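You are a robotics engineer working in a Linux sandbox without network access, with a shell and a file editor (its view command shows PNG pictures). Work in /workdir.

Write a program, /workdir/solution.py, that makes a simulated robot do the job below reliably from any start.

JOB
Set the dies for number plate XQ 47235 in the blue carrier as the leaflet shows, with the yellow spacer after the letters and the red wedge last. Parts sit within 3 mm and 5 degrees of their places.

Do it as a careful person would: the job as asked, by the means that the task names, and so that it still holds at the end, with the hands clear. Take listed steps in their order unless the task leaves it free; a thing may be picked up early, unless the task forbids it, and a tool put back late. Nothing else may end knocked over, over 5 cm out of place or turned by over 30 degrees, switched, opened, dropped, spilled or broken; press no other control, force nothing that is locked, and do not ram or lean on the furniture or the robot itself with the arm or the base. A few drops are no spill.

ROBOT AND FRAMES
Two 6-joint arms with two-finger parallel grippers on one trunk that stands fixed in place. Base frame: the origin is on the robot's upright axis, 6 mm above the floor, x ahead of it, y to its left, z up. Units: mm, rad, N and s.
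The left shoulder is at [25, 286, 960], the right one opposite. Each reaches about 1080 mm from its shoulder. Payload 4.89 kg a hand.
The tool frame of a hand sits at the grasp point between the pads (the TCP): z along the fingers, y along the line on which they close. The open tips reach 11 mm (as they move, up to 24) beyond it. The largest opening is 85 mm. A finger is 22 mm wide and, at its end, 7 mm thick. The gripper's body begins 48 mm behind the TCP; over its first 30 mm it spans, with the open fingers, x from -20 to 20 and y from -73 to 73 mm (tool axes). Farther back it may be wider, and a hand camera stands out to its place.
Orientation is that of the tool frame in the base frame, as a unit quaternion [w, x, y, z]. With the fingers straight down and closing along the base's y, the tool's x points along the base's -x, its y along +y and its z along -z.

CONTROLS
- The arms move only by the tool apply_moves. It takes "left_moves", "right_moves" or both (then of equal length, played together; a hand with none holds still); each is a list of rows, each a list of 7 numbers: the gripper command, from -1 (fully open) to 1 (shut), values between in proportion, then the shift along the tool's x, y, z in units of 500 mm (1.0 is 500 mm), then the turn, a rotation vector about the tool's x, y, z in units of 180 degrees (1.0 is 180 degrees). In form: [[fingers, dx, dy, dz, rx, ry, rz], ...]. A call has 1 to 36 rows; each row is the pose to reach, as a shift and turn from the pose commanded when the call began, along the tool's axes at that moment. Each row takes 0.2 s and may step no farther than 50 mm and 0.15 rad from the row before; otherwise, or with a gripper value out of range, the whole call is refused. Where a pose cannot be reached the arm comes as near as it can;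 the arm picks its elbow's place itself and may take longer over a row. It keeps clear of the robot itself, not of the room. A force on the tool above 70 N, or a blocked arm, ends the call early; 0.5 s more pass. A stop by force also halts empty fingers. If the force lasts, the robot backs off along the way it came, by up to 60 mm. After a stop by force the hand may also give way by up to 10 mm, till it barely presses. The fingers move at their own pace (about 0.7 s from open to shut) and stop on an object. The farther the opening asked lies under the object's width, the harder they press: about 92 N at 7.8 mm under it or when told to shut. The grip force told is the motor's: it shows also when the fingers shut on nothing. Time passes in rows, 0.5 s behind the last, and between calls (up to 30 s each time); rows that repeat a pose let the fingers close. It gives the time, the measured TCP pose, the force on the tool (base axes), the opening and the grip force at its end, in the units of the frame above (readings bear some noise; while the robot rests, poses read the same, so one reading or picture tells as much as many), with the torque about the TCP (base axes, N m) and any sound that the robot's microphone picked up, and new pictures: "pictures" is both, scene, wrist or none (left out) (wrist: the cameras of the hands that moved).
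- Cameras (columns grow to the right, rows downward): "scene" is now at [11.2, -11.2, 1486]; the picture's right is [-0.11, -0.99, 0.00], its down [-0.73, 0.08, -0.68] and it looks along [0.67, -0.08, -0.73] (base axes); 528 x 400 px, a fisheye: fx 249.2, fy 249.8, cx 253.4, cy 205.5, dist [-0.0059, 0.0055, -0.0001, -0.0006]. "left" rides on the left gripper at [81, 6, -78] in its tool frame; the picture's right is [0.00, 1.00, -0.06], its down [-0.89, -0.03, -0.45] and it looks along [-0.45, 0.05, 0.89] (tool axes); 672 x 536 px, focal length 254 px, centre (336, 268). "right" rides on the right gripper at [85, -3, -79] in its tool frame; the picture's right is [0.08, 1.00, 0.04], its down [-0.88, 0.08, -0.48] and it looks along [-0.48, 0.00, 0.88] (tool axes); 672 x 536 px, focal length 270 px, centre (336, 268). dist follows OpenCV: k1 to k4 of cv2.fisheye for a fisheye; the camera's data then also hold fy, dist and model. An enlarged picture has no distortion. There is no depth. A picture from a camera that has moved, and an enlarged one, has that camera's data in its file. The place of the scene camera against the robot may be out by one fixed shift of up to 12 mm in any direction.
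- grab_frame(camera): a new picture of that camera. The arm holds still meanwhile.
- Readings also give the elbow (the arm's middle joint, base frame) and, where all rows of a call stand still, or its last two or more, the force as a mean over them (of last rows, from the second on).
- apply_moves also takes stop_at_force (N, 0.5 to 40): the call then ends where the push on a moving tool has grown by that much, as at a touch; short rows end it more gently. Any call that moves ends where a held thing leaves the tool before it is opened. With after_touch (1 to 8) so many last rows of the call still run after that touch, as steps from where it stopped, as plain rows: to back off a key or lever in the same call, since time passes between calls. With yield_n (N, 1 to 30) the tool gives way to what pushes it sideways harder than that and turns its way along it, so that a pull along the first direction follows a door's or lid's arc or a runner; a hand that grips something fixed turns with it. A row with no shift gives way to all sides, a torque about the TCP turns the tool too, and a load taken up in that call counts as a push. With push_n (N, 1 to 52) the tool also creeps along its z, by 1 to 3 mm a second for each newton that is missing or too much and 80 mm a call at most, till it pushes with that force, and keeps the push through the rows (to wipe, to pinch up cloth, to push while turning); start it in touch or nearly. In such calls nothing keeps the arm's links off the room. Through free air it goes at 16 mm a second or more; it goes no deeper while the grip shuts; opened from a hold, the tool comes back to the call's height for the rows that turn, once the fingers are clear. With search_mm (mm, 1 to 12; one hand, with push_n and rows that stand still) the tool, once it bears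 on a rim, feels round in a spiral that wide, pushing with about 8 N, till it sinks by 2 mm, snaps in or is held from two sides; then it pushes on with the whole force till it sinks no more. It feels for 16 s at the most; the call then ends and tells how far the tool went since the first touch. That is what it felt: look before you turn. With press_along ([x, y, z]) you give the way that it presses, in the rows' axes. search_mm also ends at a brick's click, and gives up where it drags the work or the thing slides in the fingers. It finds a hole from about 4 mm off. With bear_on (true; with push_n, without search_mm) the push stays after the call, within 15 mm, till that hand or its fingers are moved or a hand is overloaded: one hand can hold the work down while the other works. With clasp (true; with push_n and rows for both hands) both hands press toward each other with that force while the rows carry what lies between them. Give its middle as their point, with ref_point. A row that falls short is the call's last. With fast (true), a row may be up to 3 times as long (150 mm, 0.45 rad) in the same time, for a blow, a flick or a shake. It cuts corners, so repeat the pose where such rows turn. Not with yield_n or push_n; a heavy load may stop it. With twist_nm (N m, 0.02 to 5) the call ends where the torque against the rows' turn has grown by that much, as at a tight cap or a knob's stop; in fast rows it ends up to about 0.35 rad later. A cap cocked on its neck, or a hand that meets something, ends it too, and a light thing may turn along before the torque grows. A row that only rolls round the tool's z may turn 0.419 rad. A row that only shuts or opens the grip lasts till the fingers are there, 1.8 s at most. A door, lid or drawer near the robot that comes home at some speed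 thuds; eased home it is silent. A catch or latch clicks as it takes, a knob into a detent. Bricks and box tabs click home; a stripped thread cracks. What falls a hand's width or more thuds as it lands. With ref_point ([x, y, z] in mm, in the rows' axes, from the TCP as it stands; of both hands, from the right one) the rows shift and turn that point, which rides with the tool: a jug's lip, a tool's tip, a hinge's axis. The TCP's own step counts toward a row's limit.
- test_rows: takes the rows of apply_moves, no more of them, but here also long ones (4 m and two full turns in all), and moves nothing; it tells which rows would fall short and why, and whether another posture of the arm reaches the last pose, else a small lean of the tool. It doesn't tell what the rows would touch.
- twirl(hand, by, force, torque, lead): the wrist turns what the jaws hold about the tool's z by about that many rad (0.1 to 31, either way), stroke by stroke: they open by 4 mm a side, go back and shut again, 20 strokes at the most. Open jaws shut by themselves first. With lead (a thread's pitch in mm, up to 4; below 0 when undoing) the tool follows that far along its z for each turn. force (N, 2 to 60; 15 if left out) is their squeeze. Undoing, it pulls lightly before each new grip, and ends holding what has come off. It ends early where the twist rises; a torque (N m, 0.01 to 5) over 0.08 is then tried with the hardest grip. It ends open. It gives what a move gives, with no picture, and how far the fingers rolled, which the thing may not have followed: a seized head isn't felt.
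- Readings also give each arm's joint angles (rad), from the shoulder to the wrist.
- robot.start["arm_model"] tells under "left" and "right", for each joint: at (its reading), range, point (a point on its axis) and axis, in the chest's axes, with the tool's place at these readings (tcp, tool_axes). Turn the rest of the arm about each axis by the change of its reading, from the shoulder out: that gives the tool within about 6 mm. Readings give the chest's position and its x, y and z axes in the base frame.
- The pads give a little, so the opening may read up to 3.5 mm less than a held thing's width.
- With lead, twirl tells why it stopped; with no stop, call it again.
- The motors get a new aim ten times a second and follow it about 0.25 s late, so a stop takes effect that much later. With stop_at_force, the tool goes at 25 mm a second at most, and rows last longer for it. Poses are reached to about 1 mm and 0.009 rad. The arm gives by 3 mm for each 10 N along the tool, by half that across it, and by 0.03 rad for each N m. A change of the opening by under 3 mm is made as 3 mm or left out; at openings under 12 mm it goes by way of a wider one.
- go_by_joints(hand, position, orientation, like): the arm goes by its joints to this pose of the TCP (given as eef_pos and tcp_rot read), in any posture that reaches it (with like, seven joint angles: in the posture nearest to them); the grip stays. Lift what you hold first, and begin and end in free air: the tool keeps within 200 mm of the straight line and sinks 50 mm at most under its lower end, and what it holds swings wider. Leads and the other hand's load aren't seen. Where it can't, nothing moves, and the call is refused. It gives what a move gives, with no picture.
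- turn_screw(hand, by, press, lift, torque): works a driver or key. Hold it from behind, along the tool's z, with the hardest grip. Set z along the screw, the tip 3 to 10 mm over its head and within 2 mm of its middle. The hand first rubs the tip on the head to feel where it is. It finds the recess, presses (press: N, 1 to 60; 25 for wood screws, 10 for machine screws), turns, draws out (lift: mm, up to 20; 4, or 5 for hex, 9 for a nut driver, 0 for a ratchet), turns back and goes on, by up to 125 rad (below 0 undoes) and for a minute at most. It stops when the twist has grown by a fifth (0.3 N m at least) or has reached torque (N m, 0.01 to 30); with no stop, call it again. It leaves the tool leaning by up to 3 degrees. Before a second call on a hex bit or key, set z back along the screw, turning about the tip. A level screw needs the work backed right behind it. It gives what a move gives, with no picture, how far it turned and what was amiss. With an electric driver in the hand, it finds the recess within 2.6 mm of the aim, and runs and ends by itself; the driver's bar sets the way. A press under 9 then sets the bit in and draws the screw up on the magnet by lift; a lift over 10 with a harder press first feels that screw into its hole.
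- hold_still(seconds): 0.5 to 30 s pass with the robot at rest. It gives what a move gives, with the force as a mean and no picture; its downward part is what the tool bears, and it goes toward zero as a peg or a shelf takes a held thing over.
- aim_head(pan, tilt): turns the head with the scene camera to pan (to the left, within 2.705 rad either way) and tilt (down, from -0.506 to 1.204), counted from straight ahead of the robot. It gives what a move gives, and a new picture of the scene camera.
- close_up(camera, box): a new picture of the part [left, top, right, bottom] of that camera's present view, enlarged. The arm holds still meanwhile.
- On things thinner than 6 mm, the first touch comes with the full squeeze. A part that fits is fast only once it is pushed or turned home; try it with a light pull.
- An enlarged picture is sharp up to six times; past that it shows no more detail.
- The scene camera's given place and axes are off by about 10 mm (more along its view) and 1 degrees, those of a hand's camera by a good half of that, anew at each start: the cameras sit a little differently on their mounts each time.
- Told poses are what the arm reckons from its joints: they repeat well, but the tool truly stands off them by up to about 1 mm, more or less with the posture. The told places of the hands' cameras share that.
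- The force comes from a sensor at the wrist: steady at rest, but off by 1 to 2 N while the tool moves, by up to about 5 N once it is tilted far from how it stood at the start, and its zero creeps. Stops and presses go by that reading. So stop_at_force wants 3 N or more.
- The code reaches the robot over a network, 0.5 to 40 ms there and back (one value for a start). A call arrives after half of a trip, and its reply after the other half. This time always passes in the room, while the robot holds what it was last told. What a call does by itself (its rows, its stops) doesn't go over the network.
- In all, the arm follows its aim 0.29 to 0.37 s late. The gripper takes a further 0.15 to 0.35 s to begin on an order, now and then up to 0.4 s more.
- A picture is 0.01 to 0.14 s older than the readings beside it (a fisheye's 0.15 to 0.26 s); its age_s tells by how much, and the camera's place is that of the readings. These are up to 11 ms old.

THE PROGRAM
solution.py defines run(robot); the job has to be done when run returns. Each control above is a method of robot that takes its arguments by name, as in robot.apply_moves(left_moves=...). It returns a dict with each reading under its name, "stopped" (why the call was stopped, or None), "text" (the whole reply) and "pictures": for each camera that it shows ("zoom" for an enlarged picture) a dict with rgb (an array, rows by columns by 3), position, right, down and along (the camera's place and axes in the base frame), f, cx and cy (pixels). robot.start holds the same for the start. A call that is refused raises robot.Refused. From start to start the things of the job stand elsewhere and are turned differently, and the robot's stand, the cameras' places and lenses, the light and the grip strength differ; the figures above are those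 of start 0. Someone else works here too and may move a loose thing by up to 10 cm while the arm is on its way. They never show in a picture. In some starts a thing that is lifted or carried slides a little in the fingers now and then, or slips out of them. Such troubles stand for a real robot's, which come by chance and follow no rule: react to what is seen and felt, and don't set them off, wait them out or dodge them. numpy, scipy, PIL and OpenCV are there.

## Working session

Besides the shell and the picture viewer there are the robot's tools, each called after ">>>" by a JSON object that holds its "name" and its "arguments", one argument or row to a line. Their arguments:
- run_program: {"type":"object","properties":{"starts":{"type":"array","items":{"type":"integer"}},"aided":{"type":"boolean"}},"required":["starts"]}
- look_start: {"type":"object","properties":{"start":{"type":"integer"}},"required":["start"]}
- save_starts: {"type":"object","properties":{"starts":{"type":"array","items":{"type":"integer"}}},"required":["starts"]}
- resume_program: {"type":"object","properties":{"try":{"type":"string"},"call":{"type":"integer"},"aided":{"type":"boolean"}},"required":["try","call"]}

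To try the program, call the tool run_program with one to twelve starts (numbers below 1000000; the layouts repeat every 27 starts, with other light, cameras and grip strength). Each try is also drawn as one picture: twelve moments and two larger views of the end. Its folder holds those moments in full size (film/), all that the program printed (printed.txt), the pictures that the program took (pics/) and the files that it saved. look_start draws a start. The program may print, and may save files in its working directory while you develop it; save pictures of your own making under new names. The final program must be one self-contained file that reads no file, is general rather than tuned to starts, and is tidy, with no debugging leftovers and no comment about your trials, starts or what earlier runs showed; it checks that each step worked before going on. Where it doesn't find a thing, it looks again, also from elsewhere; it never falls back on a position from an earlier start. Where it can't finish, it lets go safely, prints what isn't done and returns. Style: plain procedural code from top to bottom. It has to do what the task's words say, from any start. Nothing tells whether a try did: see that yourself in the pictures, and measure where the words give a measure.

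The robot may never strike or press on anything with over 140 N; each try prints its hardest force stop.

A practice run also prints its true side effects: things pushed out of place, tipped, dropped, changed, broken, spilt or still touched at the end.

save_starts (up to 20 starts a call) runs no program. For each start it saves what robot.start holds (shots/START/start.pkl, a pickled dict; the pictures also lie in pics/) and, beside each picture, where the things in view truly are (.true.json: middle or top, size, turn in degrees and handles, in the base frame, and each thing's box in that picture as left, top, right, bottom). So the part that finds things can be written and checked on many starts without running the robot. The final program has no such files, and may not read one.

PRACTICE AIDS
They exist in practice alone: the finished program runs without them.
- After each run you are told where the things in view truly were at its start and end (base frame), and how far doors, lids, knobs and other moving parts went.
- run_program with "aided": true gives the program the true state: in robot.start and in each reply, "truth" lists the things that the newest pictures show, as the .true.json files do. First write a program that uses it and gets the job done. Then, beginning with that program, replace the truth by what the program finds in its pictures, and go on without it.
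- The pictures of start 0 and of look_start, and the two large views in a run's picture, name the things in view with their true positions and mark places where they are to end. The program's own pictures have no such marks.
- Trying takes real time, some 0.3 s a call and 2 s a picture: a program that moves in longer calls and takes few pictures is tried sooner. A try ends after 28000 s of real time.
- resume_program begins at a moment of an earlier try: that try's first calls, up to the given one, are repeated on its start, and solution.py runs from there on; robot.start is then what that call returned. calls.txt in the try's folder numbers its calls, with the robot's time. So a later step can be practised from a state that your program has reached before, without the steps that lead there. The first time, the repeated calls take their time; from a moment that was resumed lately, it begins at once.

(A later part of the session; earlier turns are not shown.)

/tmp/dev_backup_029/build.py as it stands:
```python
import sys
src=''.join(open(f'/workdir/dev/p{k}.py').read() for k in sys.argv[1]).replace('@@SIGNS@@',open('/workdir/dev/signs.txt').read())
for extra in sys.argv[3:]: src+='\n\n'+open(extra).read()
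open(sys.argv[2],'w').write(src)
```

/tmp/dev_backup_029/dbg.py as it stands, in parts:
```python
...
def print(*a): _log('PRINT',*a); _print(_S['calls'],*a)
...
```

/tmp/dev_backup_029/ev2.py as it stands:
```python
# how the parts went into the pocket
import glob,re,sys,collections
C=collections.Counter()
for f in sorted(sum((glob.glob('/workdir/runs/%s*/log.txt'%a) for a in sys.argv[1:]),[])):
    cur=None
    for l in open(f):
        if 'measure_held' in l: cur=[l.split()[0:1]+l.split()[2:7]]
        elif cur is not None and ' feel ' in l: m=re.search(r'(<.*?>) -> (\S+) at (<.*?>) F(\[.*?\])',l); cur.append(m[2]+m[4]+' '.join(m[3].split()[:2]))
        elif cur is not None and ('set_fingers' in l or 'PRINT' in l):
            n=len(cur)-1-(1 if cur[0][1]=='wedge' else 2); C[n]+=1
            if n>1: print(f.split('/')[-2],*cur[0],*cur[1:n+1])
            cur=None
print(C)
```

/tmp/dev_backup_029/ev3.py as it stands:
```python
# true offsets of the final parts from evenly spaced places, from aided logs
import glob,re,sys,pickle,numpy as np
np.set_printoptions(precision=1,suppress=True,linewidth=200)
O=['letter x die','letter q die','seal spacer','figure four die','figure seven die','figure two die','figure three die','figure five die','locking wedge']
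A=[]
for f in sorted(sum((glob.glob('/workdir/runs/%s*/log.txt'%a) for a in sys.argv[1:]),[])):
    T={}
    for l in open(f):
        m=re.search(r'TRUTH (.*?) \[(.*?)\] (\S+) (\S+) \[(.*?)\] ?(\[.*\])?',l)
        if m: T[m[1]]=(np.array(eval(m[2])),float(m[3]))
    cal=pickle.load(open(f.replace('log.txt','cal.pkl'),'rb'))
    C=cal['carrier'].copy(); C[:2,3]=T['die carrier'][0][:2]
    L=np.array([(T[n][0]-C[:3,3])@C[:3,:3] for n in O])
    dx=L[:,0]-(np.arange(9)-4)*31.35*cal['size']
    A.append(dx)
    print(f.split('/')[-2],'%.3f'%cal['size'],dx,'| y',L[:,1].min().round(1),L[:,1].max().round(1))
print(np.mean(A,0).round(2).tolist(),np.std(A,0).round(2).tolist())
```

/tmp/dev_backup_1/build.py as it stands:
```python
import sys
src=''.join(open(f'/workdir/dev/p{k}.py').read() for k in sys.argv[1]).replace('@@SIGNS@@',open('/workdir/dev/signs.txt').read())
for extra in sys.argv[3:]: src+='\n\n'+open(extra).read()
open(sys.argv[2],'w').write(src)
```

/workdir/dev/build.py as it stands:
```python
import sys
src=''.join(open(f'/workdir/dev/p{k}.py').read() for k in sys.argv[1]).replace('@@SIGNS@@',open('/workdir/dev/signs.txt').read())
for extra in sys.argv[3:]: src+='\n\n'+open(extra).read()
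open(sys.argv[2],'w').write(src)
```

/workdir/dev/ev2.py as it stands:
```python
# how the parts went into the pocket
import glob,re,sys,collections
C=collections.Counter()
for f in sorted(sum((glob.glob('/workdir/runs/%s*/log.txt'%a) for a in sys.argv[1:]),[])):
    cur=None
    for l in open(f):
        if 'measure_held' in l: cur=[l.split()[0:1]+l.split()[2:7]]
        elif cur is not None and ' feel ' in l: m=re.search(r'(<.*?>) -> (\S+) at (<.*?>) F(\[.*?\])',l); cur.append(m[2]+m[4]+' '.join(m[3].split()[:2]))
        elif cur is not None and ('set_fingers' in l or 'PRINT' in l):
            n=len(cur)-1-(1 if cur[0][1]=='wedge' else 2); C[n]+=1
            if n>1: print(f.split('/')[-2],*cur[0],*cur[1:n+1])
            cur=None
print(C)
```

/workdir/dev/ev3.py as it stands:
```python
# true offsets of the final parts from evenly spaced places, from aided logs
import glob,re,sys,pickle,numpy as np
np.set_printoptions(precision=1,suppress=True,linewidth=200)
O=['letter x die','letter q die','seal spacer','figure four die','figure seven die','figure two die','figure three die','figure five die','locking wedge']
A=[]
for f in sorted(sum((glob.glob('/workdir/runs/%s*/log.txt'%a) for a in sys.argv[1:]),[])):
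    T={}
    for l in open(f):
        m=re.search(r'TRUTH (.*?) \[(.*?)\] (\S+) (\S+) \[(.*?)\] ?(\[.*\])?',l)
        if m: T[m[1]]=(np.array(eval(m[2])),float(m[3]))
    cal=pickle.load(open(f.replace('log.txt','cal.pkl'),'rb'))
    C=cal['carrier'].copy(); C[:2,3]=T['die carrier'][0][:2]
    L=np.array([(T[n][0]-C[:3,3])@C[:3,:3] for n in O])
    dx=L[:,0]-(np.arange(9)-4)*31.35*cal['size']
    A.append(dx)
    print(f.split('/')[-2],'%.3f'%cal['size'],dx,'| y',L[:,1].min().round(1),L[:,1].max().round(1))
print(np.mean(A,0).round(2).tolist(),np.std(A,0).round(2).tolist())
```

```bash
cd /workdir && python3 dev/ev.py 033; python3 dev/ev3.py 033; python3 dev/ev2.py 033; awk '$1>=108 && $1<=150' runs/033_start124/log.txt | grep -v seated | cut -c1-230
```

```text
033_start121 flat: slope<0.6 merit>0.95 dz -1.9..-0.7 | seat x -2.0..0.4 y -0.1..1.0 | carrier>0.77 F8 | moved: 
033_start122 flat: slope<0.4 merit>0.94 dz -1.4..-0.2 | seat x -1.8..0.2 y 0.0..1.1 | carrier>1.00 F19 | moved: 
033_start123 flat: slope<0.7 merit>0.94 dz -1.2..-0.3 | seat x -1.9..-0.0 y -0.3..1.0 | carrier>1.00 F17 | moved: 
033_start124 flat: slope<0.5 merit>0.94 dz -1.0..-0.3 | seat x -1.9..0.2 y -0.2..0.9 | carrier>1.00 F18 | moved: 
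033_start125 flat: slope<0.4 merit>0.91 dz -1.5..-0.4 | seat x -2.2..0.3 y -0.4..1.2 | carrier>0.99 F18 | moved: 
033_start126 flat: slope<0.6 merit>0.94 dz -1.1..-0.4 | seat x -2.0..0.2 y -0.2..1.0 | carrier>1.00 F17 | moved: 
033_start127 flat: slope<1.0 merit>0.93 dz -1.4..-0.2 | seat x -1.6..0.3 y -0.3..0.7 | carrier>1.00 F6 | moved: 
033_start135 flat: slope<0.4 merit>0.93 dz -1.4..-0.1 | seat x -1.8..0.1 y -0.3..0.9 | carrier>1.00 F5 | moved: 
033_start136 flat: slope<0.9 merit>0.93 dz -1.8..-0.5 | seat x -1.6..0.3 y -0.2..0.9 | carrier>1.00 F21 | moved: 
033_start137 flat: slope<0.8 merit>0.91 dz -1.9..-0.4 | seat x -1.6..0.6 y -0.0..1.0 | carrier>0.97 F20 | moved: 
033_start138 flat: slope<2.1 merit>0.93 dz -1.3..-0.7 | seat x -2.1..0.6 y 0.1..1.0 | carrier>1.00 F19 | moved: 
033_start139 flat: slope<0.4 merit>0.93 dz -1.2..-0.0 | seat x -2.0..0.1 y -0.4..1.0 | carrier>1.00 F18 | moved: 
033_start121 1.036 [-0.8 -1.  -1.4 -1.7 -2.1 -2.3 -2.7 -3.  -1.4] | y -0.1 1.3
033_start122 1.055 [-0.1 -0.1 -0.1 -1.  -1.  -0.9 -1.9 -0.8 -0.8] | y -0.1 0.8
033_start123 0.984 [-0.7 -0.5 -1.3 -1.2 -2.  -1.8 -2.6 -2.5 -1.3] | y -0.1 1.1
033_start124 1.026 [ 0.3  0.2 -0.8 -0.9 -1.  -1.1 -1.2 -2.3 -0.3] | y -1.0 0.6
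033_start125 1.049 [-0.8 -0.6 -1.4 -1.2 -2.  -1.8 -2.6 -2.3 -1.2] | y -0.9 0.5
033_start126 1.019 [ 1.7 -0.3 -0.2 -1.1 -1.  -0.9 -0.8 -1.7 -0.6] | y -0.0 0.8
033_start127 0.992 [-1.1 -1.2 -1.1 -2.  -1.  -1.  -1.9 -0.9 -0.9] | y -0.5 0.6
033_start135 1.000 [-0.5 -0.6 -0.7 -0.9 -1.  -1.2 -1.3 -1.5 -0.6] | y -0.6 0.2
033_start136 0.997 [ 0.3  0.2  0.1 -1.  -1.1 -1.2 -1.3 -1.4 -0.5] | y 0.5 1.3
033_start137 0.998 [-0.9 -1.2 -1.4 -1.7 -1.  -1.3 -1.6 -0.9 -1.2] | y 0.3 1.2
033_start138 1.040 [-0.5 -0.9 -1.3 -1.6 -2.  -2.3 -2.7 -3.1 -1.6] | y -0.5 0.6
033_start139 1.006 [-0.1 -0.6 -0.  -0.5 -1.  -1.5 -2.  -2.5 -0.9] | y -0.5 0.8
[-0.27, -0.54, -0.79, -1.24, -1.34, -1.46, -1.89, -1.91, -0.94] [0.73, 0.47, 0.58, 0.43, 0.47, 0.5, 0.63, 0.78, 0.37]
033_start123 132 7 {right w52 m6.5 tilt-7.4 2.37[-3.0, 0.0, 3.5]<848.1 55.3 0.26[-0.6, -0.4, -0.2]<847.9 55.4
Counter({1: 107, 2: 1})
108   best_fit -> (<845.8 -21.7 779.9 y-86.0 s0.1> 0.94) 4 view#108 moved [ 0.1  0.2 -0.9]
108 = -> True 
108 inspect  right (X Q spacer 4)
110  fit -> (<847.6 -53.8 769.2 y-85.9 s0.0> 1.00) carrier view#110 moved [0.1 0.3 0. ]
110 plan  7 -> ({right w32 m6.5 tilt-0.0 tcp[0.  0.  9.4]} <780.3 -244.2 767.3 y-86.0 s0.0>) 
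110 examine  7 {right w32 m6.5 tilt-0.0 tcp[0.  0.  9.4]}
113  best_fit -> (<786.6 -386.0 767.0 y132.0 s0.6> 0.98) 7 view#113 moved [-0.6  0.1  0. ]
113  best_fit -> (<786.6 -385.9 767.2 y131.9 s0.0> 0.98) 7 view#113 moved [ 0.  -0.1  0.1]
113 = -> True 
113 pick  7 {right w32 m6.5 tilt-0.0 tcp[0.  0.  9.4]}
115      TRUTH figure seven die [840.0, -383.0, 759.0] 132.0 0 [748.0, 770.0] 
115  feel  right <786.6 -385.9 776.6 y41.9 s180.0> -> 0.76 at <785.9 -385.9 776.9 y42.1 s179.7> F[0.1, 0.5, 0.3] w44.8/0 
116  set_fingers  right 21.91 -> None at <786.1 -385.8 775.8 y42.2 s179.7> F[0.3, 0.1, 0.4] w21.6/0 
117  set_fingers  right 44.91 -> None at <786.1 -385.8 775.8 y42.2 s179.7> F[0.2, 0.2, 0.5] w44.8/0 
118 PRINT Trying again: the fingers did not close on 7.
118 recover  7
118 search_part  7 300
120  find_parts view#120 <786.6 -385.9 767.3 y-85.9 s0.0> (130 130) -> 2<771.5 -433.8 768.3 y52.5 s0.0> 7<840.4 -382.3 766.6 y132.4 s0.0> 8<902.4 -270.1 766.9 y-86.0 s0.0> 
120 = -> True 
120 plan  7 -> ({right w54 m6.5 tilt-0.0 tcp[ 0.   0.  10.9]} None) 
120 examine  7 {right w54 m6.5 tilt-0.0 tcp[ 0.   0.  10.9]}
122  best_fit -> (<839.6 -382.1 767.0 y132.4 s0.3> 0.98) 7 view#122 moved [0.7 0.4 0.4]
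122  best_fit -> (<839.6 -382.1 767.1 y132.4 s0.0> 0.98) 7 view#122 moved [-0.  -0.   0.1]
122 = -> True 
122 pick  7 {right w54 m6.5 tilt-0.0 tcp[ 0.   0.  10.9]}
124  feel  right <839.6 -382.1 777.9 y-47.6 s180.0> -> 0.25 at <839.6 -382.1 777.7 y-47.9 s179.8> F[-0.1, -0.3, 0.2] w68.0/0 
125  set_fingers  right 44.17 -> None at <839.6 -382.1 777.8 y-47.4 s179.9> F[-0.3, 0.0, 1.0] w54.0/81 
126     TRUTH figure seven die [840.0, -383.0, 805.0] 132.0 0 [794.0, 815.0] 
126 insert  7 {right w54 m6.5 tilt-0.0 tcp[ 0.   0.  10.9]}
127     TRUTH figure seven die [847.0, -170.0, 804.0] -24.0 0 [794.0, 815.0] 
128     TRUTH figure seven die [850.0, -85.0, 804.0] -86.0 0 [793.0, 814.0] 
129   best_fit -> (<850.5 -86.0 811.3 y-86.1 s0.3> 0.95) 7 view#129 moved [ 0.6  0.6 -0.4]
129  measure_held  7 {right w54 m6.5 tilt0.0 tcp[-0.6 -0.6 11.3]} -> (view#129 <850.5 -86.0 811.3 y-86.1 s0.3>) {right w54 m6.5 tilt0.0 tcp[-0.6 -0.6 11.3]}
129  fit -> (<848.0 -53.8 769.0 y-86.0 s0.0> 1.00) carrier view#129 moved [ 0.   0.4 -0.2]
130     TRUTH figure seven die [847.0, -55.0, 805.0] -86.0 0 [794.0, 816.0] 
131      TRUTH figure seven die [848.0, -55.0, 774.0] -86.0 0 [763.0, 785.0] 
131  feel  right <847.4 -55.2 793.5 y94.2 s180.0> -> 0.63 at <847.6 -54.9 793.0 y94.2 s179.7> F[0.3, 0.0, -0.8] w54.0/81 
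132      TRUTH figure seven die [848.0, -53.0, 774.0] -86.0 0 [763.0, 785.0] 
132  feel  right <847.2 -51.7 793.5 y94.2 s180.0> -> 1.83 at <847.4 -53.3 792.7 y94.2 s179.6> F[0.7, -3.5, -0.9] w54.0/80 
133  feel  right <847.2 -51.7 781.5 y94.2 s180.0> -> 9.99 at <847.8 -53.2 791.4 y94.3 s179.7> F[-1.3, -3.1, 1.2] w54.0/81 stopped in row 12 (right hand): the force on the tool changed by as much as was asked; the
134  set_fingers  right 62.17 -> None at <847.7 -53.3 791.4 y94.3 s179.9> F[0.7, 0.2, -0.1] w62.8/0 
135  check_flat  right 7
136   best_fit -> (<848.1 -53.3 779.8 y-85.9 s0.0> 0.96) 7 view#136 moved [-0.5  0.2 -1. ]
136 = -> True 
136 inspect  right (X Q spacer 4 7)
138  fit -> (<847.3 -53.6 769.2 y-85.9 s0.0> 1.00) carrier view#138 moved [-0.2 -0.3  0. ]
138 plan  2 -> ({right w54 m6.5 tilt-0.0 tcp[ 0.   0.  10.9]} None) 
138 examine  2 {right w54 m6.5 tilt-0.0 tcp[ 0.   0.  10.9]}
140  best_fit -> (<772.4 -433.0 766.4 y52.9 s0.5> 0.97) 2 view#140 moved [ 1.2 -0.2 -1.9]
140  best_fit -> (<772.3 -433.0 766.5 y52.6 s0.0> 0.97) 2 view#140 moved [-0.1  0.   0.1]
140 = -> True 
140 pick  2 {right w54 m6.5 tilt-0.0 tcp[ 0.   0.  10.9]}
142  feel  right <772.3 -433.0 777.3 y-127.4 s180.0> -> 0.72 at <772.0 -433.1 776.7 y-127.4 s179.9> F[0.6, 0.1, 0.1] w68.0/0 
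143  set_fingers  right 44.17 -> None at <772.4 -433.2 777.1 y-127.4 s179.9> F[3.6, -0.4, 0.3] w54.0/80 
144     TRUTH figure two die [770.0, -434.0, 805.0] 52.0 0 [794.0, 816.0] 
144 insert  2 {right w54 m6.5 tilt-0.0 tcp[ 0.   0.  10.9]}
145     TRUTH figure two die [852.0, -117.0, 806.0] -86.0 0 [795.0, 817.0] 
146   best_fit -> (<852.1 -117.1 814.0 y-86.0 s0.4> 0.95) 2 view#146 moved [-0.4  0.2  1. ]
146  measure_held  2 {right w54 m6.5 tilt0.3 tcp[ 0.4 -0.2  9.8]} -> (view#146 <852.1 -117.1 814.0 y-86.0 s0.4>) {right w54 m6.5 tilt0.3 tcp[ 0.4 -0.2  9.8]}
146  fit -> (<847.7 -53.5 768.8 y-86.0 s0.0> 1.00) carrier view#146 moved [-0.   0.4 -0.3]
147     TRUTH figure two die [850.0, -87.0, 804.0] -86.0 1 [793.0, 815.0] 
148      TRUTH figure two die [850.0, -88.0, 774.0] -86.0 1 [763.0, 785.0] 
148  feel  right <850.0 -88.0 792.1 y94.0 s179.7> -> 0.50 at <850.1 -88.3 791.7 y94.1 s179.4> F[0.6, 0.2, -0.5] w54.0/81 
149      TRUTH figure two die [850.0, -85.0, 774.0] -86.0 1 [763.0, 785.0] 
149  feel  right <849.7 -84.5 792.1 y94.0 s179.7> -> 0.68 at <850.1 -85.0 791.8 y94.2 s179.4> F[-0.9, -2.2, 0.0] w54.0/81 
150  feel  right <849.7 -84.5 780.1 y94.0 s179.7> -> 10.55 at <850.1 -85.3 790.6 y94.0 s179.7> F[1.0, 0.4, 0.1] w54.0/80 stopped in row 12 (right hand): the force on the tool changed by as much as was asked; the
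```

```bash
cd /workdir && ls runs/033_start121; cat > dev/ev5.py <<'EOF'
# own measurements of the along-offset: just after placing, and at the end
import glob,re,sys,numpy as np
np.set_printoptions(suppress=True,precision=1,linewidth=200)
O=["X","Q","spacer","4","7","2","3","5","wedge"]
A=[];B=[]
for f in sorted(sum((glob.glob('/workdir/runs/%s*/log.txt'%a) for a in sys.argv[1:]),[])):
    a={};b={}
    for l in open(f):
        m=re.search(r'seated  view#\d+ (\S+) -> True \[(.*)\]',l)
        if m: x=float(m[2].split()[0]); a.setdefault(m[1],x); b[m[1]]=x
    if len(a)<9: continue
    A.append([a[n] for n in O]);B.append([b[n] for n in O]); print(f.split('/')[-2],np.array(A[-1]),np.array(B[-1]))
for M in (A,B):
    M=np.array(M); print('mean',M.mean(0),'sd',M.std(0),'\n min',M.min(0),'max',M.max(0))
EOF
python3 dev/ev5.py 031 033
```

```text
cal.pkl
calls.txt
film
film.png
log.txt
pics
printed.txt
solution.py
031_start100 [ 1.   0.4 -0.9 -0.2 -0.1 -1.3 -1.3 -1.7 -0.2] [-0.4 -0.6 -0.6 -0.9 -1.  -1.1 -1.4 -1.5 -0.2]
031_start108 [ 0.2  0.1 -0.4 -0.6 -0.9 -1.1 -1.6 -1.8 -1.3] [ 0.  -0.3 -0.5 -0.8 -1.  -1.2 -1.7 -1.8 -1.3]
031_start109 [ 0.5 -0.1 -0.1 -0.5 -0.7 -1.1 -1.6 -1.8 -1.1] [ 0.1 -0.3 -0.5 -0.9 -1.2 -1.4 -1.8 -2.  -1.1]
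031_start110 [ 0.3 -0.5  0.  -1.1 -0.3 -1.1 -1.5 -1.2 -1. ] [ 0.2 -0.1 -0.3 -0.7 -1.  -1.2 -1.5 -1.2 -1. ]
031_start111 [ 0.2  0.  -0.3 -0.6 -0.9 -1.2 -0.8 -1.4 -0.6] [-0.1 -0.4 -0.6 -1.  -1.3 -1.5 -1.3 -1.5 -0.6]
031_start112 [-0.4 -0.7 -0.9  0.2 -0.  -0.7 -1.7 -1.6 -1. ] [-0.3 -0.5 -0.6 -1.  -1.1 -1.2 -1.6 -1.7 -1. ]
031_start113 [ 1.3  0.  -0.2 -0.4 -0.2 -0.9 -1.4 -0.2 -0.9] [ 0.9  0.6  0.2 -0.3 -0.6 -0.9 -1.4 -1.8 -0.9]
031_start114 [-0.7  0.6  0.2 -1.3  0.6 -0.1 -1.9 -1.  -0.9] [-0.4 -0.5 -0.6 -0.9 -1.1 -1.2 -1.5 -1.3 -0.9]
031_start115 [-0.1 -0.4 -0.7 -0.9 -1.3 -1.4 -1.8 -1.7 -0.6] [-0.2 -0.4 -0.6 -1.  -1.2 -1.4 -1.7 -1.6 -0.6]
031_start116 [-0.2 -0.4 -0.6 -0.9  0.2 -0.8 -1.6 -1.6 -1.4] [ 0.2 -0.1 -0.3 -0.7 -1.  -1.2 -1.7 -1.9 -1.4]
031_start117 [ 1.2  0.8  0.4 -0.2 -0.6 -1.  -0.9 -1.2 -1.2] [-0.2 -0.4 -0.5 -0.9 -1.1 -1.3 -1.4 -1.2 -1.2]
031_start98 [-0.   0.2 -0.6 -1.  -1.1 -1.2 -1.7 -2.  -1.5] [-0.2 -0.5 -0.6 -1.  -1.2 -1.5 -1.9 -2.1 -1.5]
033_start121 [ 0.1  0.1 -0.3 -1.  -1.1 -1.2  0.4 -1.9 -1.5] [ 0.2 -0.2 -0.4 -0.9 -1.2 -1.4 -1.9 -2.  -1.5]
033_start122 [-0.1 -0.4 -0.3 -0.9 -1.  -1.2 -1.8 -0.8 -1. ] [-0.1 -0.4 -0.5 -0.9 -1.1 -1.3 -1.6 -1.  -1. ]
033_start123 [-0.1 -0.3 -0.1 -0.9 -1.  -1.1 -0.5 -1.9 -1.4] [-0.  -0.2 -0.4 -0.8 -1.  -1.2 -1.6 -1.9 -1.4]
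033_start124 [ 0.2 -0.7 -0.4 -0.9 -1.1 -1.3 -1.6 -1.9 -1. ] [-0.  -0.3 -0.4 -0.9 -1.1 -1.3 -1.7 -1.9 -1. ]
033_start125 [ 0.2 -0.5 -0.4 -0.7 -1.1 -1.6 -1.8 -2.  -1.8] [-0.  -0.5 -0.6 -1.1 -1.3 -1.6 -2.  -2.2 -1.8]
033_start126 [-0.2 -0.2  0.  -0.8 -1.  -0.9 -1.6 -2.  -1. ] [-0.3 -0.6 -0.7 -1.  -1.2 -1.3 -1.7 -1.8 -1. ]
033_start127 [ 0.2  0.  -0.1 -0.7 -0.5 -0.7 -1.6 -0.7 -0.1] [-0.2 -0.5 -0.7 -1.  -1.2 -1.3 -1.6 -0.6 -0.1]
033_start135 [-0.  -0.2 -0.5 -0.9 -1.  -1.5 -1.8 -0.9 -0.6] [-0.3 -0.5 -0.6 -0.9 -1.2 -1.3 -1.6 -0.8 -0.6]
033_start136 [ 0.2 -0.  -0.1 -0.6 -0.9 -1.2 -1.4 -1.6 -1.4] [-0.  -0.3 -0.5 -0.9 -1.1 -1.3 -1.5 -1.6 -1.4]
033_start137 [ 0.6 -0.4 -0.  -0.7 -1.  -0.8 -1.4 -0.9 -0.9] [ 0.2 -0.1 -0.3 -0.7 -1.  -1.2 -1.6 -1.1 -0.9]
033_start138 [ 0.6 -0.  -0.2 -0.5 -0.8 -1.2 -1.6 -2.  -0.9] [ 0.1 -0.3 -0.5 -1.  -1.2 -1.5 -1.9 -2.1 -0.9]
033_start139 [-0.3 -0.3 -0.6 -0.7 -0.8 -1.2 -1.7 -2.  -1.1] [-0.3 -0.6 -0.6 -1.  -1.2 -1.3 -1.6 -1.8 -1.1]
mean [ 0.2 -0.1 -0.3 -0.7 -0.7 -1.1 -1.4 -1.5 -1. ] sd [0.5 0.4 0.3 0.3 0.5 0.3 0.5 0.5 0.4] 
 min [-0.7 -0.7 -0.9 -1.3 -1.3 -1.6 -1.9 -2.  -1.8] max [ 1.3  0.8  0.4  0.2  0.6 -0.1  0.4 -0.2 -0.1]
mean [-0.  -0.3 -0.5 -0.9 -1.1 -1.3 -1.6 -1.6 -1. ] sd [0.3 0.2 0.2 0.2 0.1 0.1 0.2 0.4 0.4] 
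 min [-0.4 -0.6 -0.7 -1.1 -1.3 -1.6 -2.  -2.2 -1.8] max [ 0.9  0.6  0.2 -0.3 -0.6 -0.9 -1.3 -0.6 -0.1]
```

```bash
cd /workdir && cp -r dev /tmp/dev_backup_033 && python3 dev/build.py 12345 solution.py && cmp solution.py dev/sol.py && wc -l solution.py && awk 'length>120' solution.py; grep -n "open(\|truth\|pickle\|_log" solution.py; python3 -m pyflakes solution.py 2>/dev/null; python3 -c "import ast;ast.parse(open('solution.py').read());print('ok')"
```

```text
1483 solution.py
ok
```

>>> {"name": "run_program", "arguments": {
  "starts": [20,21,22,23,24,25,26,140,141,142,143,144]
}}

```text
start 20: the program ran to its end; ended at 408 s after 208 calls; force stops 0; side effects: none; picture: runs/034_start20/film.png
truly, at the start (base frame, mm): letter x die middle [681.0, 45.0, 761.0], turned 139.0 degrees; letter q die middle [755.0, 435.0, 761.0], turned -50.0 degrees; seal spacer middle [796.0, -330.0, 755.0], turned 14.0 degrees; figure four die middle [676.0, 305.0, 761.0], turned 167.0 degrees; figure seven die middle [915.0, -190.0, 761.0], turned -172.0 degrees; figure two die middle [693.0, 198.0, 761.0], turned 100.0 degrees; figure three die middle [693.0, 536.0, 756.0], turned -150.0 degrees; figure five die middle [911.0, 40.0, 761.0], turned 178.0 degrees; locking wedge middle [673.0, -329.0, 763.0], turned -135.0 degrees; letter k die middle [744.0, 312.0, 761.0], turned -91.0 degrees; die carrier middle [785.0, 102.0, 760.0], turned -91.0 degrees; die pan middle [815.0, 101.0, 752.0], turned -91.0 degrees; figure one die middle [828.0, 311.0, 761.0], turned -91.0 degrees; figure eight die middle [821.0, -108.0, 761.0], turned -91.0 degrees
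truly, at the end (base frame, mm): letter x die middle [788.0, 229.0, 774.0], turned -91.0 degrees; letter q die middle [787.0, 198.0, 774.0], turned -91.0 degrees; seal spacer middle [787.0, 166.0, 773.0], turned 89.0 degrees; figure four die middle [786.0, 135.0, 774.0], turned -91.0 degrees; figure seven die middle [786.0, 103.0, 774.0], turned -91.0 degrees; figure two die middle [785.0, 72.0, 774.0], turned -91.0 degrees; figure three die middle [785.0, 40.0, 774.0], turned -91.0 degrees; figure five die middle [784.0, 8.0, 774.0], turned -91.0 degrees; locking wedge middle [784.0, -25.0, 782.0], turned -91.0 degrees; letter k die middle [745.0, 312.0, 761.0], turned -91.0 degrees; figure one die middle [828.0, 311.0, 761.0], turned -91.0 degrees
All nine parts sit in their slots.

start 21: the program ran to its end; ended at 400 s after 200 calls; force stops 0; side effects: none; picture: runs/034_start21/film.png
truly, at the start (base frame, mm): letter x die middle [718.0, -207.0, 747.0], turned -59.0 degrees; letter q die middle [655.0, 322.0, 747.0], turned 179.0 degrees; seal spacer middle [699.0, 449.0, 745.0], turned 80.0 degrees; figure four die middle [893.0, 209.0, 747.0], turned 142.0 degrees; figure seven die middle [910.0, -168.0, 747.0], turned -33.0 degrees; figure two die middle [694.0, -21.0, 747.0], turned -27.0 degrees; figure three die middle [695.0, -143.0, 747.0], turned 58.0 degrees; figure five die middle [889.0, 16.0, 747.0], turned -117.0 degrees; locking wedge middle [857.0, 459.0, 754.0], turned -172.0 degrees; letter k die middle [726.0, 339.0, 747.0], turned -87.0 degrees; figure one die middle [808.0, 342.0, 747.0], turned -87.0 degrees; die carrier middle [779.0, 122.0, 746.0], turned -87.0 degrees; die pan middle [808.0, 123.0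, 738.0], turned -87.0 degrees; figure eight die middle [828.0, -95.0, 747.0], turned -87.0 degrees
truly, at the end (base frame, mm): letter x die middle [773.0, 253.0, 761.0], turned -87.0 degrees; letter q die middle [775.0, 221.0, 761.0], turned -87.0 degrees; seal spacer middle [777.0, 188.0, 759.0], turned -87.0 degrees; figure four die middle [778.0, 156.0, 761.0], turned -87.0 degrees; figure seven die middle [779.0, 123.0, 761.0], turned -87.0 degrees; figure two die middle [781.0, 91.0, 761.0], turned -87.0 degrees; figure three die middle [783.0, 59.0, 761.0], turned -87.0 degrees; figure five die middle [784.0, 26.0, 761.0], turned -87.0 degrees; locking wedge middle [785.0, -8.0, 768.0], turned 92.0 degrees; letter k die middle [726.0, 339.0, 747.0], turned -87.0 degrees; figure one die middle [808.0, 343.0, 747.0], turned -87.0 degrees
All nine parts sit in their slots.

start 22: the program ran to its end; ended at 397 s after 202 calls; force stops 0; side effects: none; picture: runs/034_start22/film.png
truly, at the start (base frame, mm): letter x die middle [653.0, 291.0, 756.0], turned 4.0 degrees; letter q die middle [672.0, 107.0, 756.0], turned 33.0 degrees; seal spacer middle [828.0, -261.0, 755.0], turned -169.0 degrees; figure four die middle [916.0, -238.0, 756.0], turned -123.0 degrees; figure seven die middle [907.0, -90.0, 756.0], turned -166.0 degrees; figure two die middle [716.0, 354.0, 756.0], turned 95.0 degrees; figure three die middle [904.0, -318.0, 756.0], turned 20.0 degrees; figure five die middle [854.0, 406.0, 756.0], turned 126.0 degrees; locking wedge middle [729.0, -224.0, 763.0], turned 94.0 degrees; figure eight die middle [843.0, -178.0, 756.0], turned -84.0 degrees; letter k die middle [716.0, 260.0, 756.0], turned -84.0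 degrees; die carrier middle [782.0, 41.0, 756.0], turned -84.0 degrees; figure one die middle [797.0, 269.0, 756.0], turned -84.0 degrees; die pan middle [810.0, 44.0, 747.0], turned -84.0 degrees
truly, at the end (base frame, mm): letter x die middle [769.0, 170.0, 770.0], turned -84.0 degrees; letter q die middle [772.0, 138.0, 770.0], turned -84.0 degrees; seal spacer middle [775.0, 106.0, 768.0], turned -84.0 degrees; figure four die middle [779.0, 75.0, 770.0], turned -84.0 degrees; figure seven die middle [782.0, 43.0, 770.0], turned -84.0 degrees; figure two die middle [785.0, 11.0, 770.0], turned -84.0 degrees; figure three die middle [789.0, -21.0, 770.0], turned -84.0 degrees; figure five die middle [792.0, -53.0, 770.0], turned -84.0 degrees; locking wedge middle [795.0, -86.0, 777.0], turned -84.0 degrees; letter k die middle [716.0, 261.0, 756.0], turned -84.0 degrees; figure one die middle [797.0, 269.0, 756.0], turned -84.0 degrees
All nine parts sit in their slots.

start 23: the program ran to its end; ended at 432 s after 217 calls; force stops 0; side effects: none; picture: runs/034_start23/film.png
truly, at the start (base frame, mm): letter x die middle [892.0, 68.0, 753.0], turned 156.0 degrees; letter q die middle [708.0, 114.0, 753.0], turned -5.0 degrees; seal spacer middle [841.0, 328.0, 751.0], turned -40.0 degrees; figure four die middle [688.0, -12.0, 753.0], turned -169.0 degrees; figure seven die middle [766.0, -251.0, 753.0], turned 86.0 degrees; figure two die middle [690.0, -307.0, 753.0], turned 177.0 degrees; figure three die middle [923.0, 183.0, 753.0], turned -68.0 degrees; figure five die middle [877.0, -257.0, 753.0], turned 135.0 degrees; locking wedge middle [755.0, -412.0, 755.0], turned -82.0 degrees; letter k die middle [772.0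, 228.0, 753.0], turned -95.0 degrees; figure eight die middle [815.0, -197.0, 753.0], turned -95.0 degrees
truly, at the end (base frame, mm): letter x die middle [807.0, 146.0, 766.0], turned -95.0 degrees; letter q die middle [805.0, 114.0, 766.0], turned -95.0 degrees; seal spacer middle [801.0, 81.0, 765.0], turned -95.0 degrees; figure four die middle [799.0, 49.0, 766.0], turned -95.0 degrees; figure seven die middle [796.0, 17.0, 766.0], turned -95.0 degrees; figure two die middle [793.0, -16.0, 766.0], turned -95.0 degrees; figure three die middle [790.0, -48.0, 766.0], turned -95.0 degrees; figure five die middle [787.0, -80.0, 766.0], turned -95.0 degrees; locking wedge middle [784.0, -114.0, 773.0], turned 85.0 degrees; letter k die middle [772.0, 228.0, 753.0], turned -95.0 degrees
Trying again: 4 is not where it was.
Trying again: the right hand did not get through: stopped in row 7 (right hand): the held thing left the tool; the commanded pose is now the measured one.
All nine parts sit in their slots.

start 24: the program ran to its end; ended at 400 s after 204 calls; force stops 0; side effects: none; picture: runs/034_start24/film.png
truly, at the start (base frame, mm): letter x die middle [853.0, -506.0, 757.0], turned 57.0 degrees; letter q die middle [678.0, 14.0, 762.0], turned -12.0 degrees; seal spacer middle [900.0, 4.0, 760.0], turned 155.0 degrees; figure four die middle [852.0, -399.0, 762.0], turned 5.0 degrees; figure seven die middle [700.0, 252.0, 762.0], turned -94.0 degrees; figure two die middle [684.0, -229.0, 762.0], turned 165.0 degrees; figure three die middle [905.0, 246.0, 762.0], turned 141.0 degrees; figure five die middle [902.0, -309.0, 762.0], turned -15.0 degrees; locking wedge middle [880.0, -196.0, 769.0], turned -156.0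 degrees; letter k die middle [737.0, 167.0, 762.0], turned -90.0 degrees; figure one die middle [820.0, 167.0, 762.0], turned -90.0 degrees; figure eight die middle [819.0, -272.0, 762.0], turned -90.0 degrees; die carrier middle [780.0, -53.0, 761.0], turned -90.0 degrees; die pan middle [810.0, -53.0, 752.0], turned -90.0 degrees
truly, at the end (base frame, mm): letter x die middle [781.0, 81.0, 776.0], turned -90.0 degrees; letter q die middle [781.0, 48.0, 776.0], turned -90.0 degrees; seal spacer middle [781.0, 15.0, 774.0], turned 90.0 degrees; figure four die middle [781.0, -18.0, 776.0], turned -90.0 degrees; figure seven die middle [781.0, -51.0, 776.0], turned -90.0 degrees; figure two die middle [781.0, -84.0, 776.0], turned -90.0 degrees; figure three die middle [781.0, -117.0, 776.0], turned -90.0 degrees; figure five die middle [781.0, -150.0, 776.0], turned -90.0 degrees; locking wedge middle [780.0, -185.0, 783.0], turned -90.0 degrees; letter k die middle [737.0, 167.0, 762.0], turned -90.0 degrees; figure eight die middle [819.0, -272.0, 762.0], turned -90.0 degrees
All nine parts sit in their slots.

start 25: the program ran to its end; ended at 379 s after 198 calls; force stops 0; side effects: none; picture: runs/034_start25/film.png
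truly, at the start (base frame, mm): letter x die middle [890.0, 65.0, 759.0], turned -9.0 degrees; letter q die middle [874.0, -381.0, 759.0], turned -42.0 degrees; seal spacer middle [911.0, -245.0, 758.0], turned -115.0 degrees; figure four die middle [698.0, -200.0, 759.0], turned 82.0 degrees; figure seven die middle [895.0, -66.0, 759.0], turned -126.0 degrees; figure two die middle [712.0, -328.0, 759.0], turned -125.0 degrees; figure three die middle [940.0, 387.0, 755.0], turned -50.0 degrees; figure five die middle [884.0, 304.0, 759.0], turned 169.0 degrees; locking wedge middle [854.0, 220.0, 766.0], turned 94.0 degrees; die carrier middle [798.0, -43.0, 759.0], turned -92.0 degrees; figure eight die middle [832.0, -252.0, 759.0], turned -92.0 degrees; letter k die middle [760.0, 166.0, 759.0], turned -92.0 degrees; die pan middle [828.0, -44.0, 750.0], turned -92.0 degrees; figure one die middle [844.0, 164.0, 759.0], turned -92.0 degrees
truly, at the end (base frame, mm): letter x die middle [802.0, 89.0, 773.0], turned -92.0 degrees; letter q die middle [802.0, 57.0, 773.0], turned -92.0 degrees; seal spacer middle [801.0, 24.0, 772.0], turned 88.0 degrees; figure four die middle [800.0, -9.0, 773.0], turned -92.0 degrees; figure seven die middle [799.0, -42.0, 773.0], turned -92.0 degrees; figure two die middle [798.0, -74.0, 773.0], turned -92.0 degrees; figure three die middle [797.0, -107.0, 773.0], turned -92.0 degrees; figure five die middle [796.0, -141.0, 773.0], turned -92.0 degrees; locking wedge middle [795.0, -175.0, 780.0], turned 88.0 degrees
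All nine parts sit in their slots.

start 26: the program ran to its end; ended at 616 s after 285 calls; force stops 0; side effects: none; picture: runs/034_start26/film.png
truly, at the start (base frame, mm): letter x die middle [860.0, -98.0, 748.0], turned 133.0 degrees; letter q die middle [833.0, 323.0, 748.0], turned 44.0 degrees; seal spacer middle [878.0, -238.0, 747.0], turned -74.0 degrees; figure four die middle [787.0, -409.0, 743.0], turned 74.0 degrees; figure seven die middle [762.0, 383.0, 748.0], turned 120.0 degrees; figure two die middle [814.0, -322.0, 748.0], turned -72.0 degrees; figure three die middle [859.0, 55.0, 748.0], turned -7.0 degrees; figure five die middle [890.0, 394.0, 748.0], turned 132.0 degrees; locking wedge middle [690.0, -404.0, 750.0], turned -33.0 degrees; letter k die middle [734.0, 263.0, 748.0], turned -92.0 degrees; figure one die middle [815.0, 260.0, 748.0], turned -92.0 degrees; figure eight die middle [799.0, -180.0, 748.0], turned -92.0 degrees; die carrier middle [769.0, 41.0, 748.0], turned -92.0 degrees; die pan middle [798.0, 40.0, 739.0], turned -92.0 degrees
truly, at the end (base frame, mm): letter x die middle [774.0, 165.0, 761.0], turned -92.0 degrees; letter q die middle [773.0, 134.0, 761.0], turned -92.0 degrees; seal spacer middle [772.0, 104.0, 760.0], turned -92.0 degrees; figure four die middle [771.0, 73.0, 761.0], turned -92.0 degrees; figure seven die middle [770.0, 42.0, 761.0], turned -92.0 degrees; figure two die middle [768.0, 12.0, 761.0], turned -92.0 degrees; figure three die middle [767.0, -19.0, 761.0], turned -92.0 degrees; figure five die middle [766.0, -49.0, 761.0], turned -92.0 degrees; locking wedge middle [765.0, -82.0, 768.0], turned 88.0 degrees; letter k die middle [734.0, 263.0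, 748.0], turned -92.0 degrees
Trying again: the left hand did not get through: stopped in row 7 (left hand): the held thing left the tool; the commanded pose is now the measured one.
Trying again: the left hand did not get through: stopped in row 8 (left hand): the held thing left the tool; the commanded pose is now the measured one.
All nine parts sit in their slots.

start 140: the program ran to its end; ended at 437 s after 216 calls; force stops 0; side effects: none; picture: runs/034_start140/film.png
truly, at the start (base frame, mm): letter x die middle [918.0, -429.0, 746.0], turned 57.0 degrees; letter q die middle [741.0, 353.0, 750.0], turned 55.0 degrees; seal spacer middle [919.0, -169.0, 749.0], turned 127.0 degrees; figure four die middle [917.0, 137.0, 750.0], turned -108.0 degrees; figure seven die middle [727.0, -233.0, 750.0], turned 145.0 degrees; figure two die middle [819.0, 314.0, 750.0], turned 94.0 degrees; figure three die middle [927.0, 348.0, 750.0], turned -113.0 degrees; figure five die middle [923.0, -3.0, 750.0], turned -66.0 degrees; locking wedge middle [914.0, -339.0, 757.0], turned -79.0 degrees; letter k die middle [747.0, 218.0, 750.0], turned -86.0 degrees; figure one die middle [831.0, 224.0, 750.0], turned -86.0 degrees; die carrier middle [806.0, 5.0, 750.0], turned -86.0 degrees; die pan middle [836.0, 7.0, 742.0], turned -86.0 degrees
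truly, at the end (base frame, mm): letter x die middle [798.0, 129.0, 763.0], turned -86.0 degrees; letter q die middle [800.0, 98.0, 763.0], turned -86.0 degrees; seal spacer middle [802.0, 68.0, 762.0], turned 94.0 degrees; figure four die middle [804.0, 37.0, 763.0], turned -86.0 degrees; figure seven die middle [806.0, 7.0, 763.0], turned -86.0 degrees; figure two die middle [808.0, -24.0, 763.0], turned -86.0 degrees; figure three die middle [810.0, -54.0, 763.0], turned -86.0 degrees; figure five die middle [813.0, -85.0, 763.0], turned -86.0 degrees; locking wedge middle [815.0, -117.0, 770.0], turned 94.0 degrees; letter k die middle [747.0, 218.0, 750.0], turned -86.0 degrees
Trying again: spacer is not where it was.
All nine parts sit in their slots.

start 141: the program ran to its end; ended at 568 s after 260 calls; force stops 0; side effects: none; picture: runs/034_start141/film.png
truly, at the start (base frame, mm): letter x die middle [836.0, -335.0, 748.0], turned 46.0 degrees; letter q die middle [967.0, -323.0, 748.0], turned -82.0 degrees; seal spacer middle [852.0, 293.0, 746.0], turned -139.0 degrees; figure four die middle [786.0, -432.0, 743.0], turned -71.0 degrees; figure seven die middle [1002.0, -238.0, 748.0], turned 45.0 degrees; figure two die middle [941.0, 314.0, 748.0], turned 80.0 degrees; figure three die middle [760.0, -46.0, 748.0], turned 101.0 degrees; figure five die middle [958.0, 183.0, 748.0], turned -24.0 degrees; locking wedge middle [772.0, 255.0, 754.0], turned -95.0 degrees; letter k die middle [812.0, 202.0, 748.0], turned -89.0 degrees; figure one die middle [891.0, 202.0, 748.0], turned -89.0 degrees
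truly, at the end (base frame, mm): letter x die middle [855.0, 122.0, 761.0], turned -89.0 degrees; letter q die middle [855.0, 90.0, 761.0], turned -89.0 degrees; seal spacer middle [856.0, 58.0, 760.0], turned 91.0 degrees; figure four die middle [856.0, 26.0, 761.0], turned -89.0 degrees; figure seven die middle [856.0, -6.0, 761.0], turned -89.0 degrees; figure two die middle [857.0, -39.0, 761.0], turned -89.0 degrees; figure three die middle [857.0, -71.0, 761.0], turned -89.0 degrees; figure five die middle [857.0, -103.0, 761.0], turned -89.0 degrees; locking wedge middle [858.0, -136.0, 768.0], turned 90.0 degrees
Trying again: the right hand did not get through: stopped in row 8 (right hand): the held thing left the tool; the commanded pose is now the measured one.
Trying again: spacer is not where it was.
Trying again: the right hand did not get through: stopped in row 8 (right hand): the held thing left the tool; the commanded pose is now the measured one.
All nine parts sit in their slots.

start 142: the program ran to its end; ended at 418 s after 210 calls; force stops 0; side effects: none; picture: runs/034_start142/film.png
truly, at the start (base frame, mm): letter x die middle [664.0, 373.0, 758.0], turned -80.0 degrees; letter q die middle [755.0, 438.0, 758.0], turned 125.0 degrees; seal spacer middle [713.0, -220.0, 757.0], turned -46.0 degrees; figure four die middle [892.0, 274.0, 758.0], turned 4.0 degrees; figure seven die middle [897.0, 67.0, 758.0], turned 69.0 degrees; figure two die middle [712.0, -375.0, 753.0], turned 91.0 degrees; figure three die middle [812.0, 398.0, 758.0], turned 4.0 degrees; figure five die middle [871.0, -52.0, 758.0], turned -163.0 degrees; locking wedge middle [967.0, -381.0, 760.0], turned -32.0 degrees; letter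 k die middle [702.0, 315.0, 758.0], turned -85.0 degrees; figure one die middle [786.0, 322.0, 758.0], turned -85.0 degrees; figure eight die middle [824.0, -115.0, 758.0], turned -85.0 degrees; die carrier middle [765.0, 100.0, 758.0], turned -85.0 degrees; die pan middle [795.0, 102.0, 749.0], turned -85.0 degrees
truly, at the end (base frame, mm): letter x die middle [754.0, 231.0, 772.0], turned -85.0 degrees; letter q die middle [757.0, 199.0, 772.0], turned -85.0 degrees; seal spacer middle [760.0, 166.0, 770.0], turned -85.0 degrees; figure four die middle [763.0, 134.0, 772.0], turned -85.0 degrees; figure seven die middle [766.0, 101.0, 772.0], turned -85.0 degrees; figure two die middle [769.0, 69.0, 772.0], turned -85.0 degrees; figure three die middle [771.0, 36.0, 772.0], turned -85.0 degrees; figure five die middle [774.0, 3.0, 772.0], turned -85.0 degrees; locking wedge middle [777.0, -30.0, 780.0], turned 95.0 degrees; letter k die middle [702.0, 315.0, 758.0], turned -85.0 degrees; figure one die middle [786.0, 322.0, 758.0], turned -85.0 degrees
All nine parts sit in their slots.

start 143: the program ran to its end; ended at 396 s after 203 calls; force stops 0; side effects: none; picture: runs/034_start143/film.png
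truly, at the start (base frame, mm): letter x die middle [920.0, -349.0, 764.0], turned 156.0 degrees; letter q die middle [910.0, 316.0, 764.0], turned -170.0 degrees; seal spacer middle [695.0, 286.0, 762.0], turned -155.0 degrees; figure four die middle [788.0, 280.0, 764.0], turned 63.0 degrees; figure seven die middle [868.0, -317.0, 764.0], turned -115.0 degrees; figure two die middle [812.0, -366.0, 764.0], turned -160.0 degrees; figure three die middle [959.0, 425.0, 759.0], turned 156.0 degrees; figure five die middle [733.0, -300.0, 764.0], turned -92.0 degrees; locking wedge middle [908.0, -54.0, 770.0], turned -4.0 degrees; letter k die middle [739.0, 180.0, 764.0], turned -87.0 degrees; die carrier middle [791.0, -37.0, 763.0], turned -87.0 degrees; figure one die middle [817.0, 184.0, 764.0], turned -87.0 degrees; figure eight die middle [840.0, -253.0, 764.0], turned -87.0 degrees
truly, at the end (base frame, mm): letter x die middle [786.0, 88.0, 777.0], turned -87.0 degrees; letter q die middle [787.0, 57.0, 777.0], turned -87.0 degrees; seal spacer middle [789.0, 26.0, 775.0], turned 93.0 degrees; figure four die middle [790.0, -4.0, 777.0], turned -87.0 degrees; figure seven die middle [792.0, -35.0, 777.0], turned -87.0 degrees; figure two die middle [793.0, -66.0, 777.0], turned -87.0 degrees; figure three die middle [794.0, -97.0, 777.0], turned -87.0 degrees; figure five die middle [796.0, -128.0, 777.0], turned -87.0 degrees; locking wedge middle [798.0, -161.0, 783.0], turned 93.0 degrees; letter k die middle [739.0, 180.0, 764.0], turned -87.0 degrees
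Trying again: 2 is not where it was.
All nine parts sit in their slots.

start 144: the program ran to its end; ended at 454 s after 229 calls; force stops 0; side effects: none; picture: runs/034_start144/film.png
truly, at the start (base frame, mm): letter x die middle [1012.0, -5.0, 747.0], turned -171.0 degrees; letter q die middle [976.0, 321.0, 747.0], turned -73.0 degrees; seal spacer middle [740.0, 444.0, 746.0], turned 103.0 degrees; figure four die middle [1000.0, -109.0, 747.0], turned -85.0 degrees; figure seven die middle [933.0, 452.0, 747.0], turned 62.0 degrees; figure two die middle [840.0, -223.0, 747.0], turned 103.0 degrees; figure three die middle [792.0, 39.0, 747.0], turned -167.0 degrees; figure five die middle [778.0, 144.0, 747.0], turned -148.0 degrees; locking wedge middle [803.0, -176.0, 754.0], turned 131.0 degrees; letter k die middle [808.0, 325.0, 747.0], turned -84.0 degrees; figure one die middle [889.0, 333.0, 747.0], turned -84.0 degrees; die carrier middle [872.0, 115.0, 747.0], turned -84.0 degrees
truly, at the end (base frame, mm): letter x die middle [859.0, 242.0, 761.0], turned -84.0 degrees; letter q die middle [862.0, 211.0, 761.0], turned -84.0 degrees; seal spacer middle [865.0, 179.0, 759.0], turned 96.0 degrees; figure four die middle [869.0, 148.0, 761.0], turned -84.0 degrees; figure seven die middle [872.0, 116.0, 761.0], turned -84.0 degrees; figure two die middle [875.0, 85.0, 761.0], turned -84.0 degrees; figure three die middle [878.0, 53.0, 761.0], turned -84.0 degrees; figure five die middle [881.0, 21.0, 761.0], turned -84.0 degrees; locking wedge middle [884.0, -11.0, 767.0], turned 96.0 degrees; letter k die middle [808.0, 325.0, 747.0], turned -84.0 degrees
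Trying again: X is not where it was.
All nine parts sit in their slots.
```

```bash
cd /workdir && cat > /tmp/m.py <<'EOF'
import numpy as np
np.set_printoptions(suppress=True,precision=1,linewidth=200)
D={20:((785,102,760,-91),[(788,229),(787,198),(787,166),(786,135),(786,103),(785,72),(785,40),(784,8),(784,-25)]),
21:((779,122,746,-87),[(773,253),(775,221),(777,188),(778,156),(779,123),(781,91),(783,59),(784,26),(785,-8)]),
22:((782,41,756,-84),[(769,170),(772,138),(775,106),(779,75),(782,43),(785,11),(789,-21),(792,-53),(795,-86)]),
24:((780,-53,761,-90),[(781,81),(781,48),(781,15),(781,-18),(781,-51),(781,-84),(781,-117),(781,-150),(780,-185)]),
25:((798,-43,759,-92),[(802,89),(802,57),(801,24),(800,-9),(799,-42),(798,-74),(797,-107),(796,-141),(795,-175)]),
26:((769,41,748,-92),[(774,165),(773,134),(772,104),(771,73),(770,42),(768,12),(767,-19),(766,-49),(765,-82)]),
140:((806,5,750,-86),[(798,129),(800,98),(802,68),(804,37),(806,7),(808,-24),(810,-54),(813,-85),(815,-117)]),
142:((765,100,758,-85),[(754,231),(757,199),(760,166),(763,134),(766,101),(769,69),(771,36),(774,3),(777,-30)]),
143:((791,-37,763,-87),[(786,88),(787,57),(789,26),(790,-4),(792,-35),(793,-66),(794,-97),(796,-128),(798,-161)]),
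144:((872,115,747,-84),[(859,242),(862,211),(865,179),(869,148),(872,116),(875,85),(878,53),(881,21),(884,-11)])}
for s,(c,P) in D.items():
    a=np.radians(c[3]); R=np.array([[np.cos(a),np.sin(a)],[-np.sin(a),np.cos(a)]])
    L=(np.array(P)-c[:2])@R.T
    w=np.polyfit(range(7),L[:7,0],1)[0]; pitch=w*31.35/31.1
    print(s,'pitch %.2f'%pitch,L[:,0]-(np.arange(9)-4)*pitch,'across',L[:,1].min().round(1),L[:,1].max().round(1))
EOF
python3 /tmp/m.py; ls runs/034_start24 runs/034_start24/film; ls runs/034_start24/pics | tail -4
```

```text
20 pitch 31.76 [-0.  -0.7 -0.5 -1.3 -1.  -1.8 -1.5 -1.3 -0. ] across 0.3 1.2
21 pitch 32.69 [-0.4 -1.  -0.6 -1.3 -1.  -1.6 -2.3 -1.9 -0.6] across -0.8 1.5
22 pitch 32.22 [-0.8 -0.9 -0.9 -1.9 -2.  -2.1 -2.  -2.1 -1.2] across -0.3 0.6
24 pitch 33.27 [-0.9 -1.2 -1.5 -1.7 -2.  -2.3 -2.5 -2.8 -1.1] across -0.0 1.0
25 pitch 32.99 [-0.1 -1.1 -1.1 -1.1 -1.  -2.  -2.  -1.   0.1] across -0.6 1.6
26 pitch 30.91 [-0.5 -0.3 -1.2 -1.1 -1.  -1.9 -1.8 -2.7 -0.6] across 0.0 1.0
140 pitch 30.81 [-1.  -0.8 -1.5 -1.3 -2.  -1.7 -2.5 -2.2 -0.9] across -0.1 0.7
142 pitch 32.89 [ 0.1 -0.6 -0.4 -1.2 -0.9 -1.7 -1.5 -1.3 -1. ] across 0.4 1.3
143 pitch 31.06 [-0.8 -0.9 -0.9 -1.9 -1.9 -2.  -2.1 -2.1 -0.1] across -0.1 1.5
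144 pitch 31.92 [ 0.  -0.8 -0.5 -1.2 -1.  -1.8 -1.5 -1.3 -1.1] across -1.2 0.5
runs/034_start24:
calls.txt
film
film.png
pics
printed.txt
solution.py

runs/034_start24/film:
00_0s.png
01_22s.png
02_54s.png
03_74s.png
04_100s.png
05_119s.png
06_152s.png
07_182s.png
08_230s.png
09_275s.png
10_345s.png
11_400s.png
238_zoom.json
238_zoom.png
240_zoom.json
240_zoom.png
```

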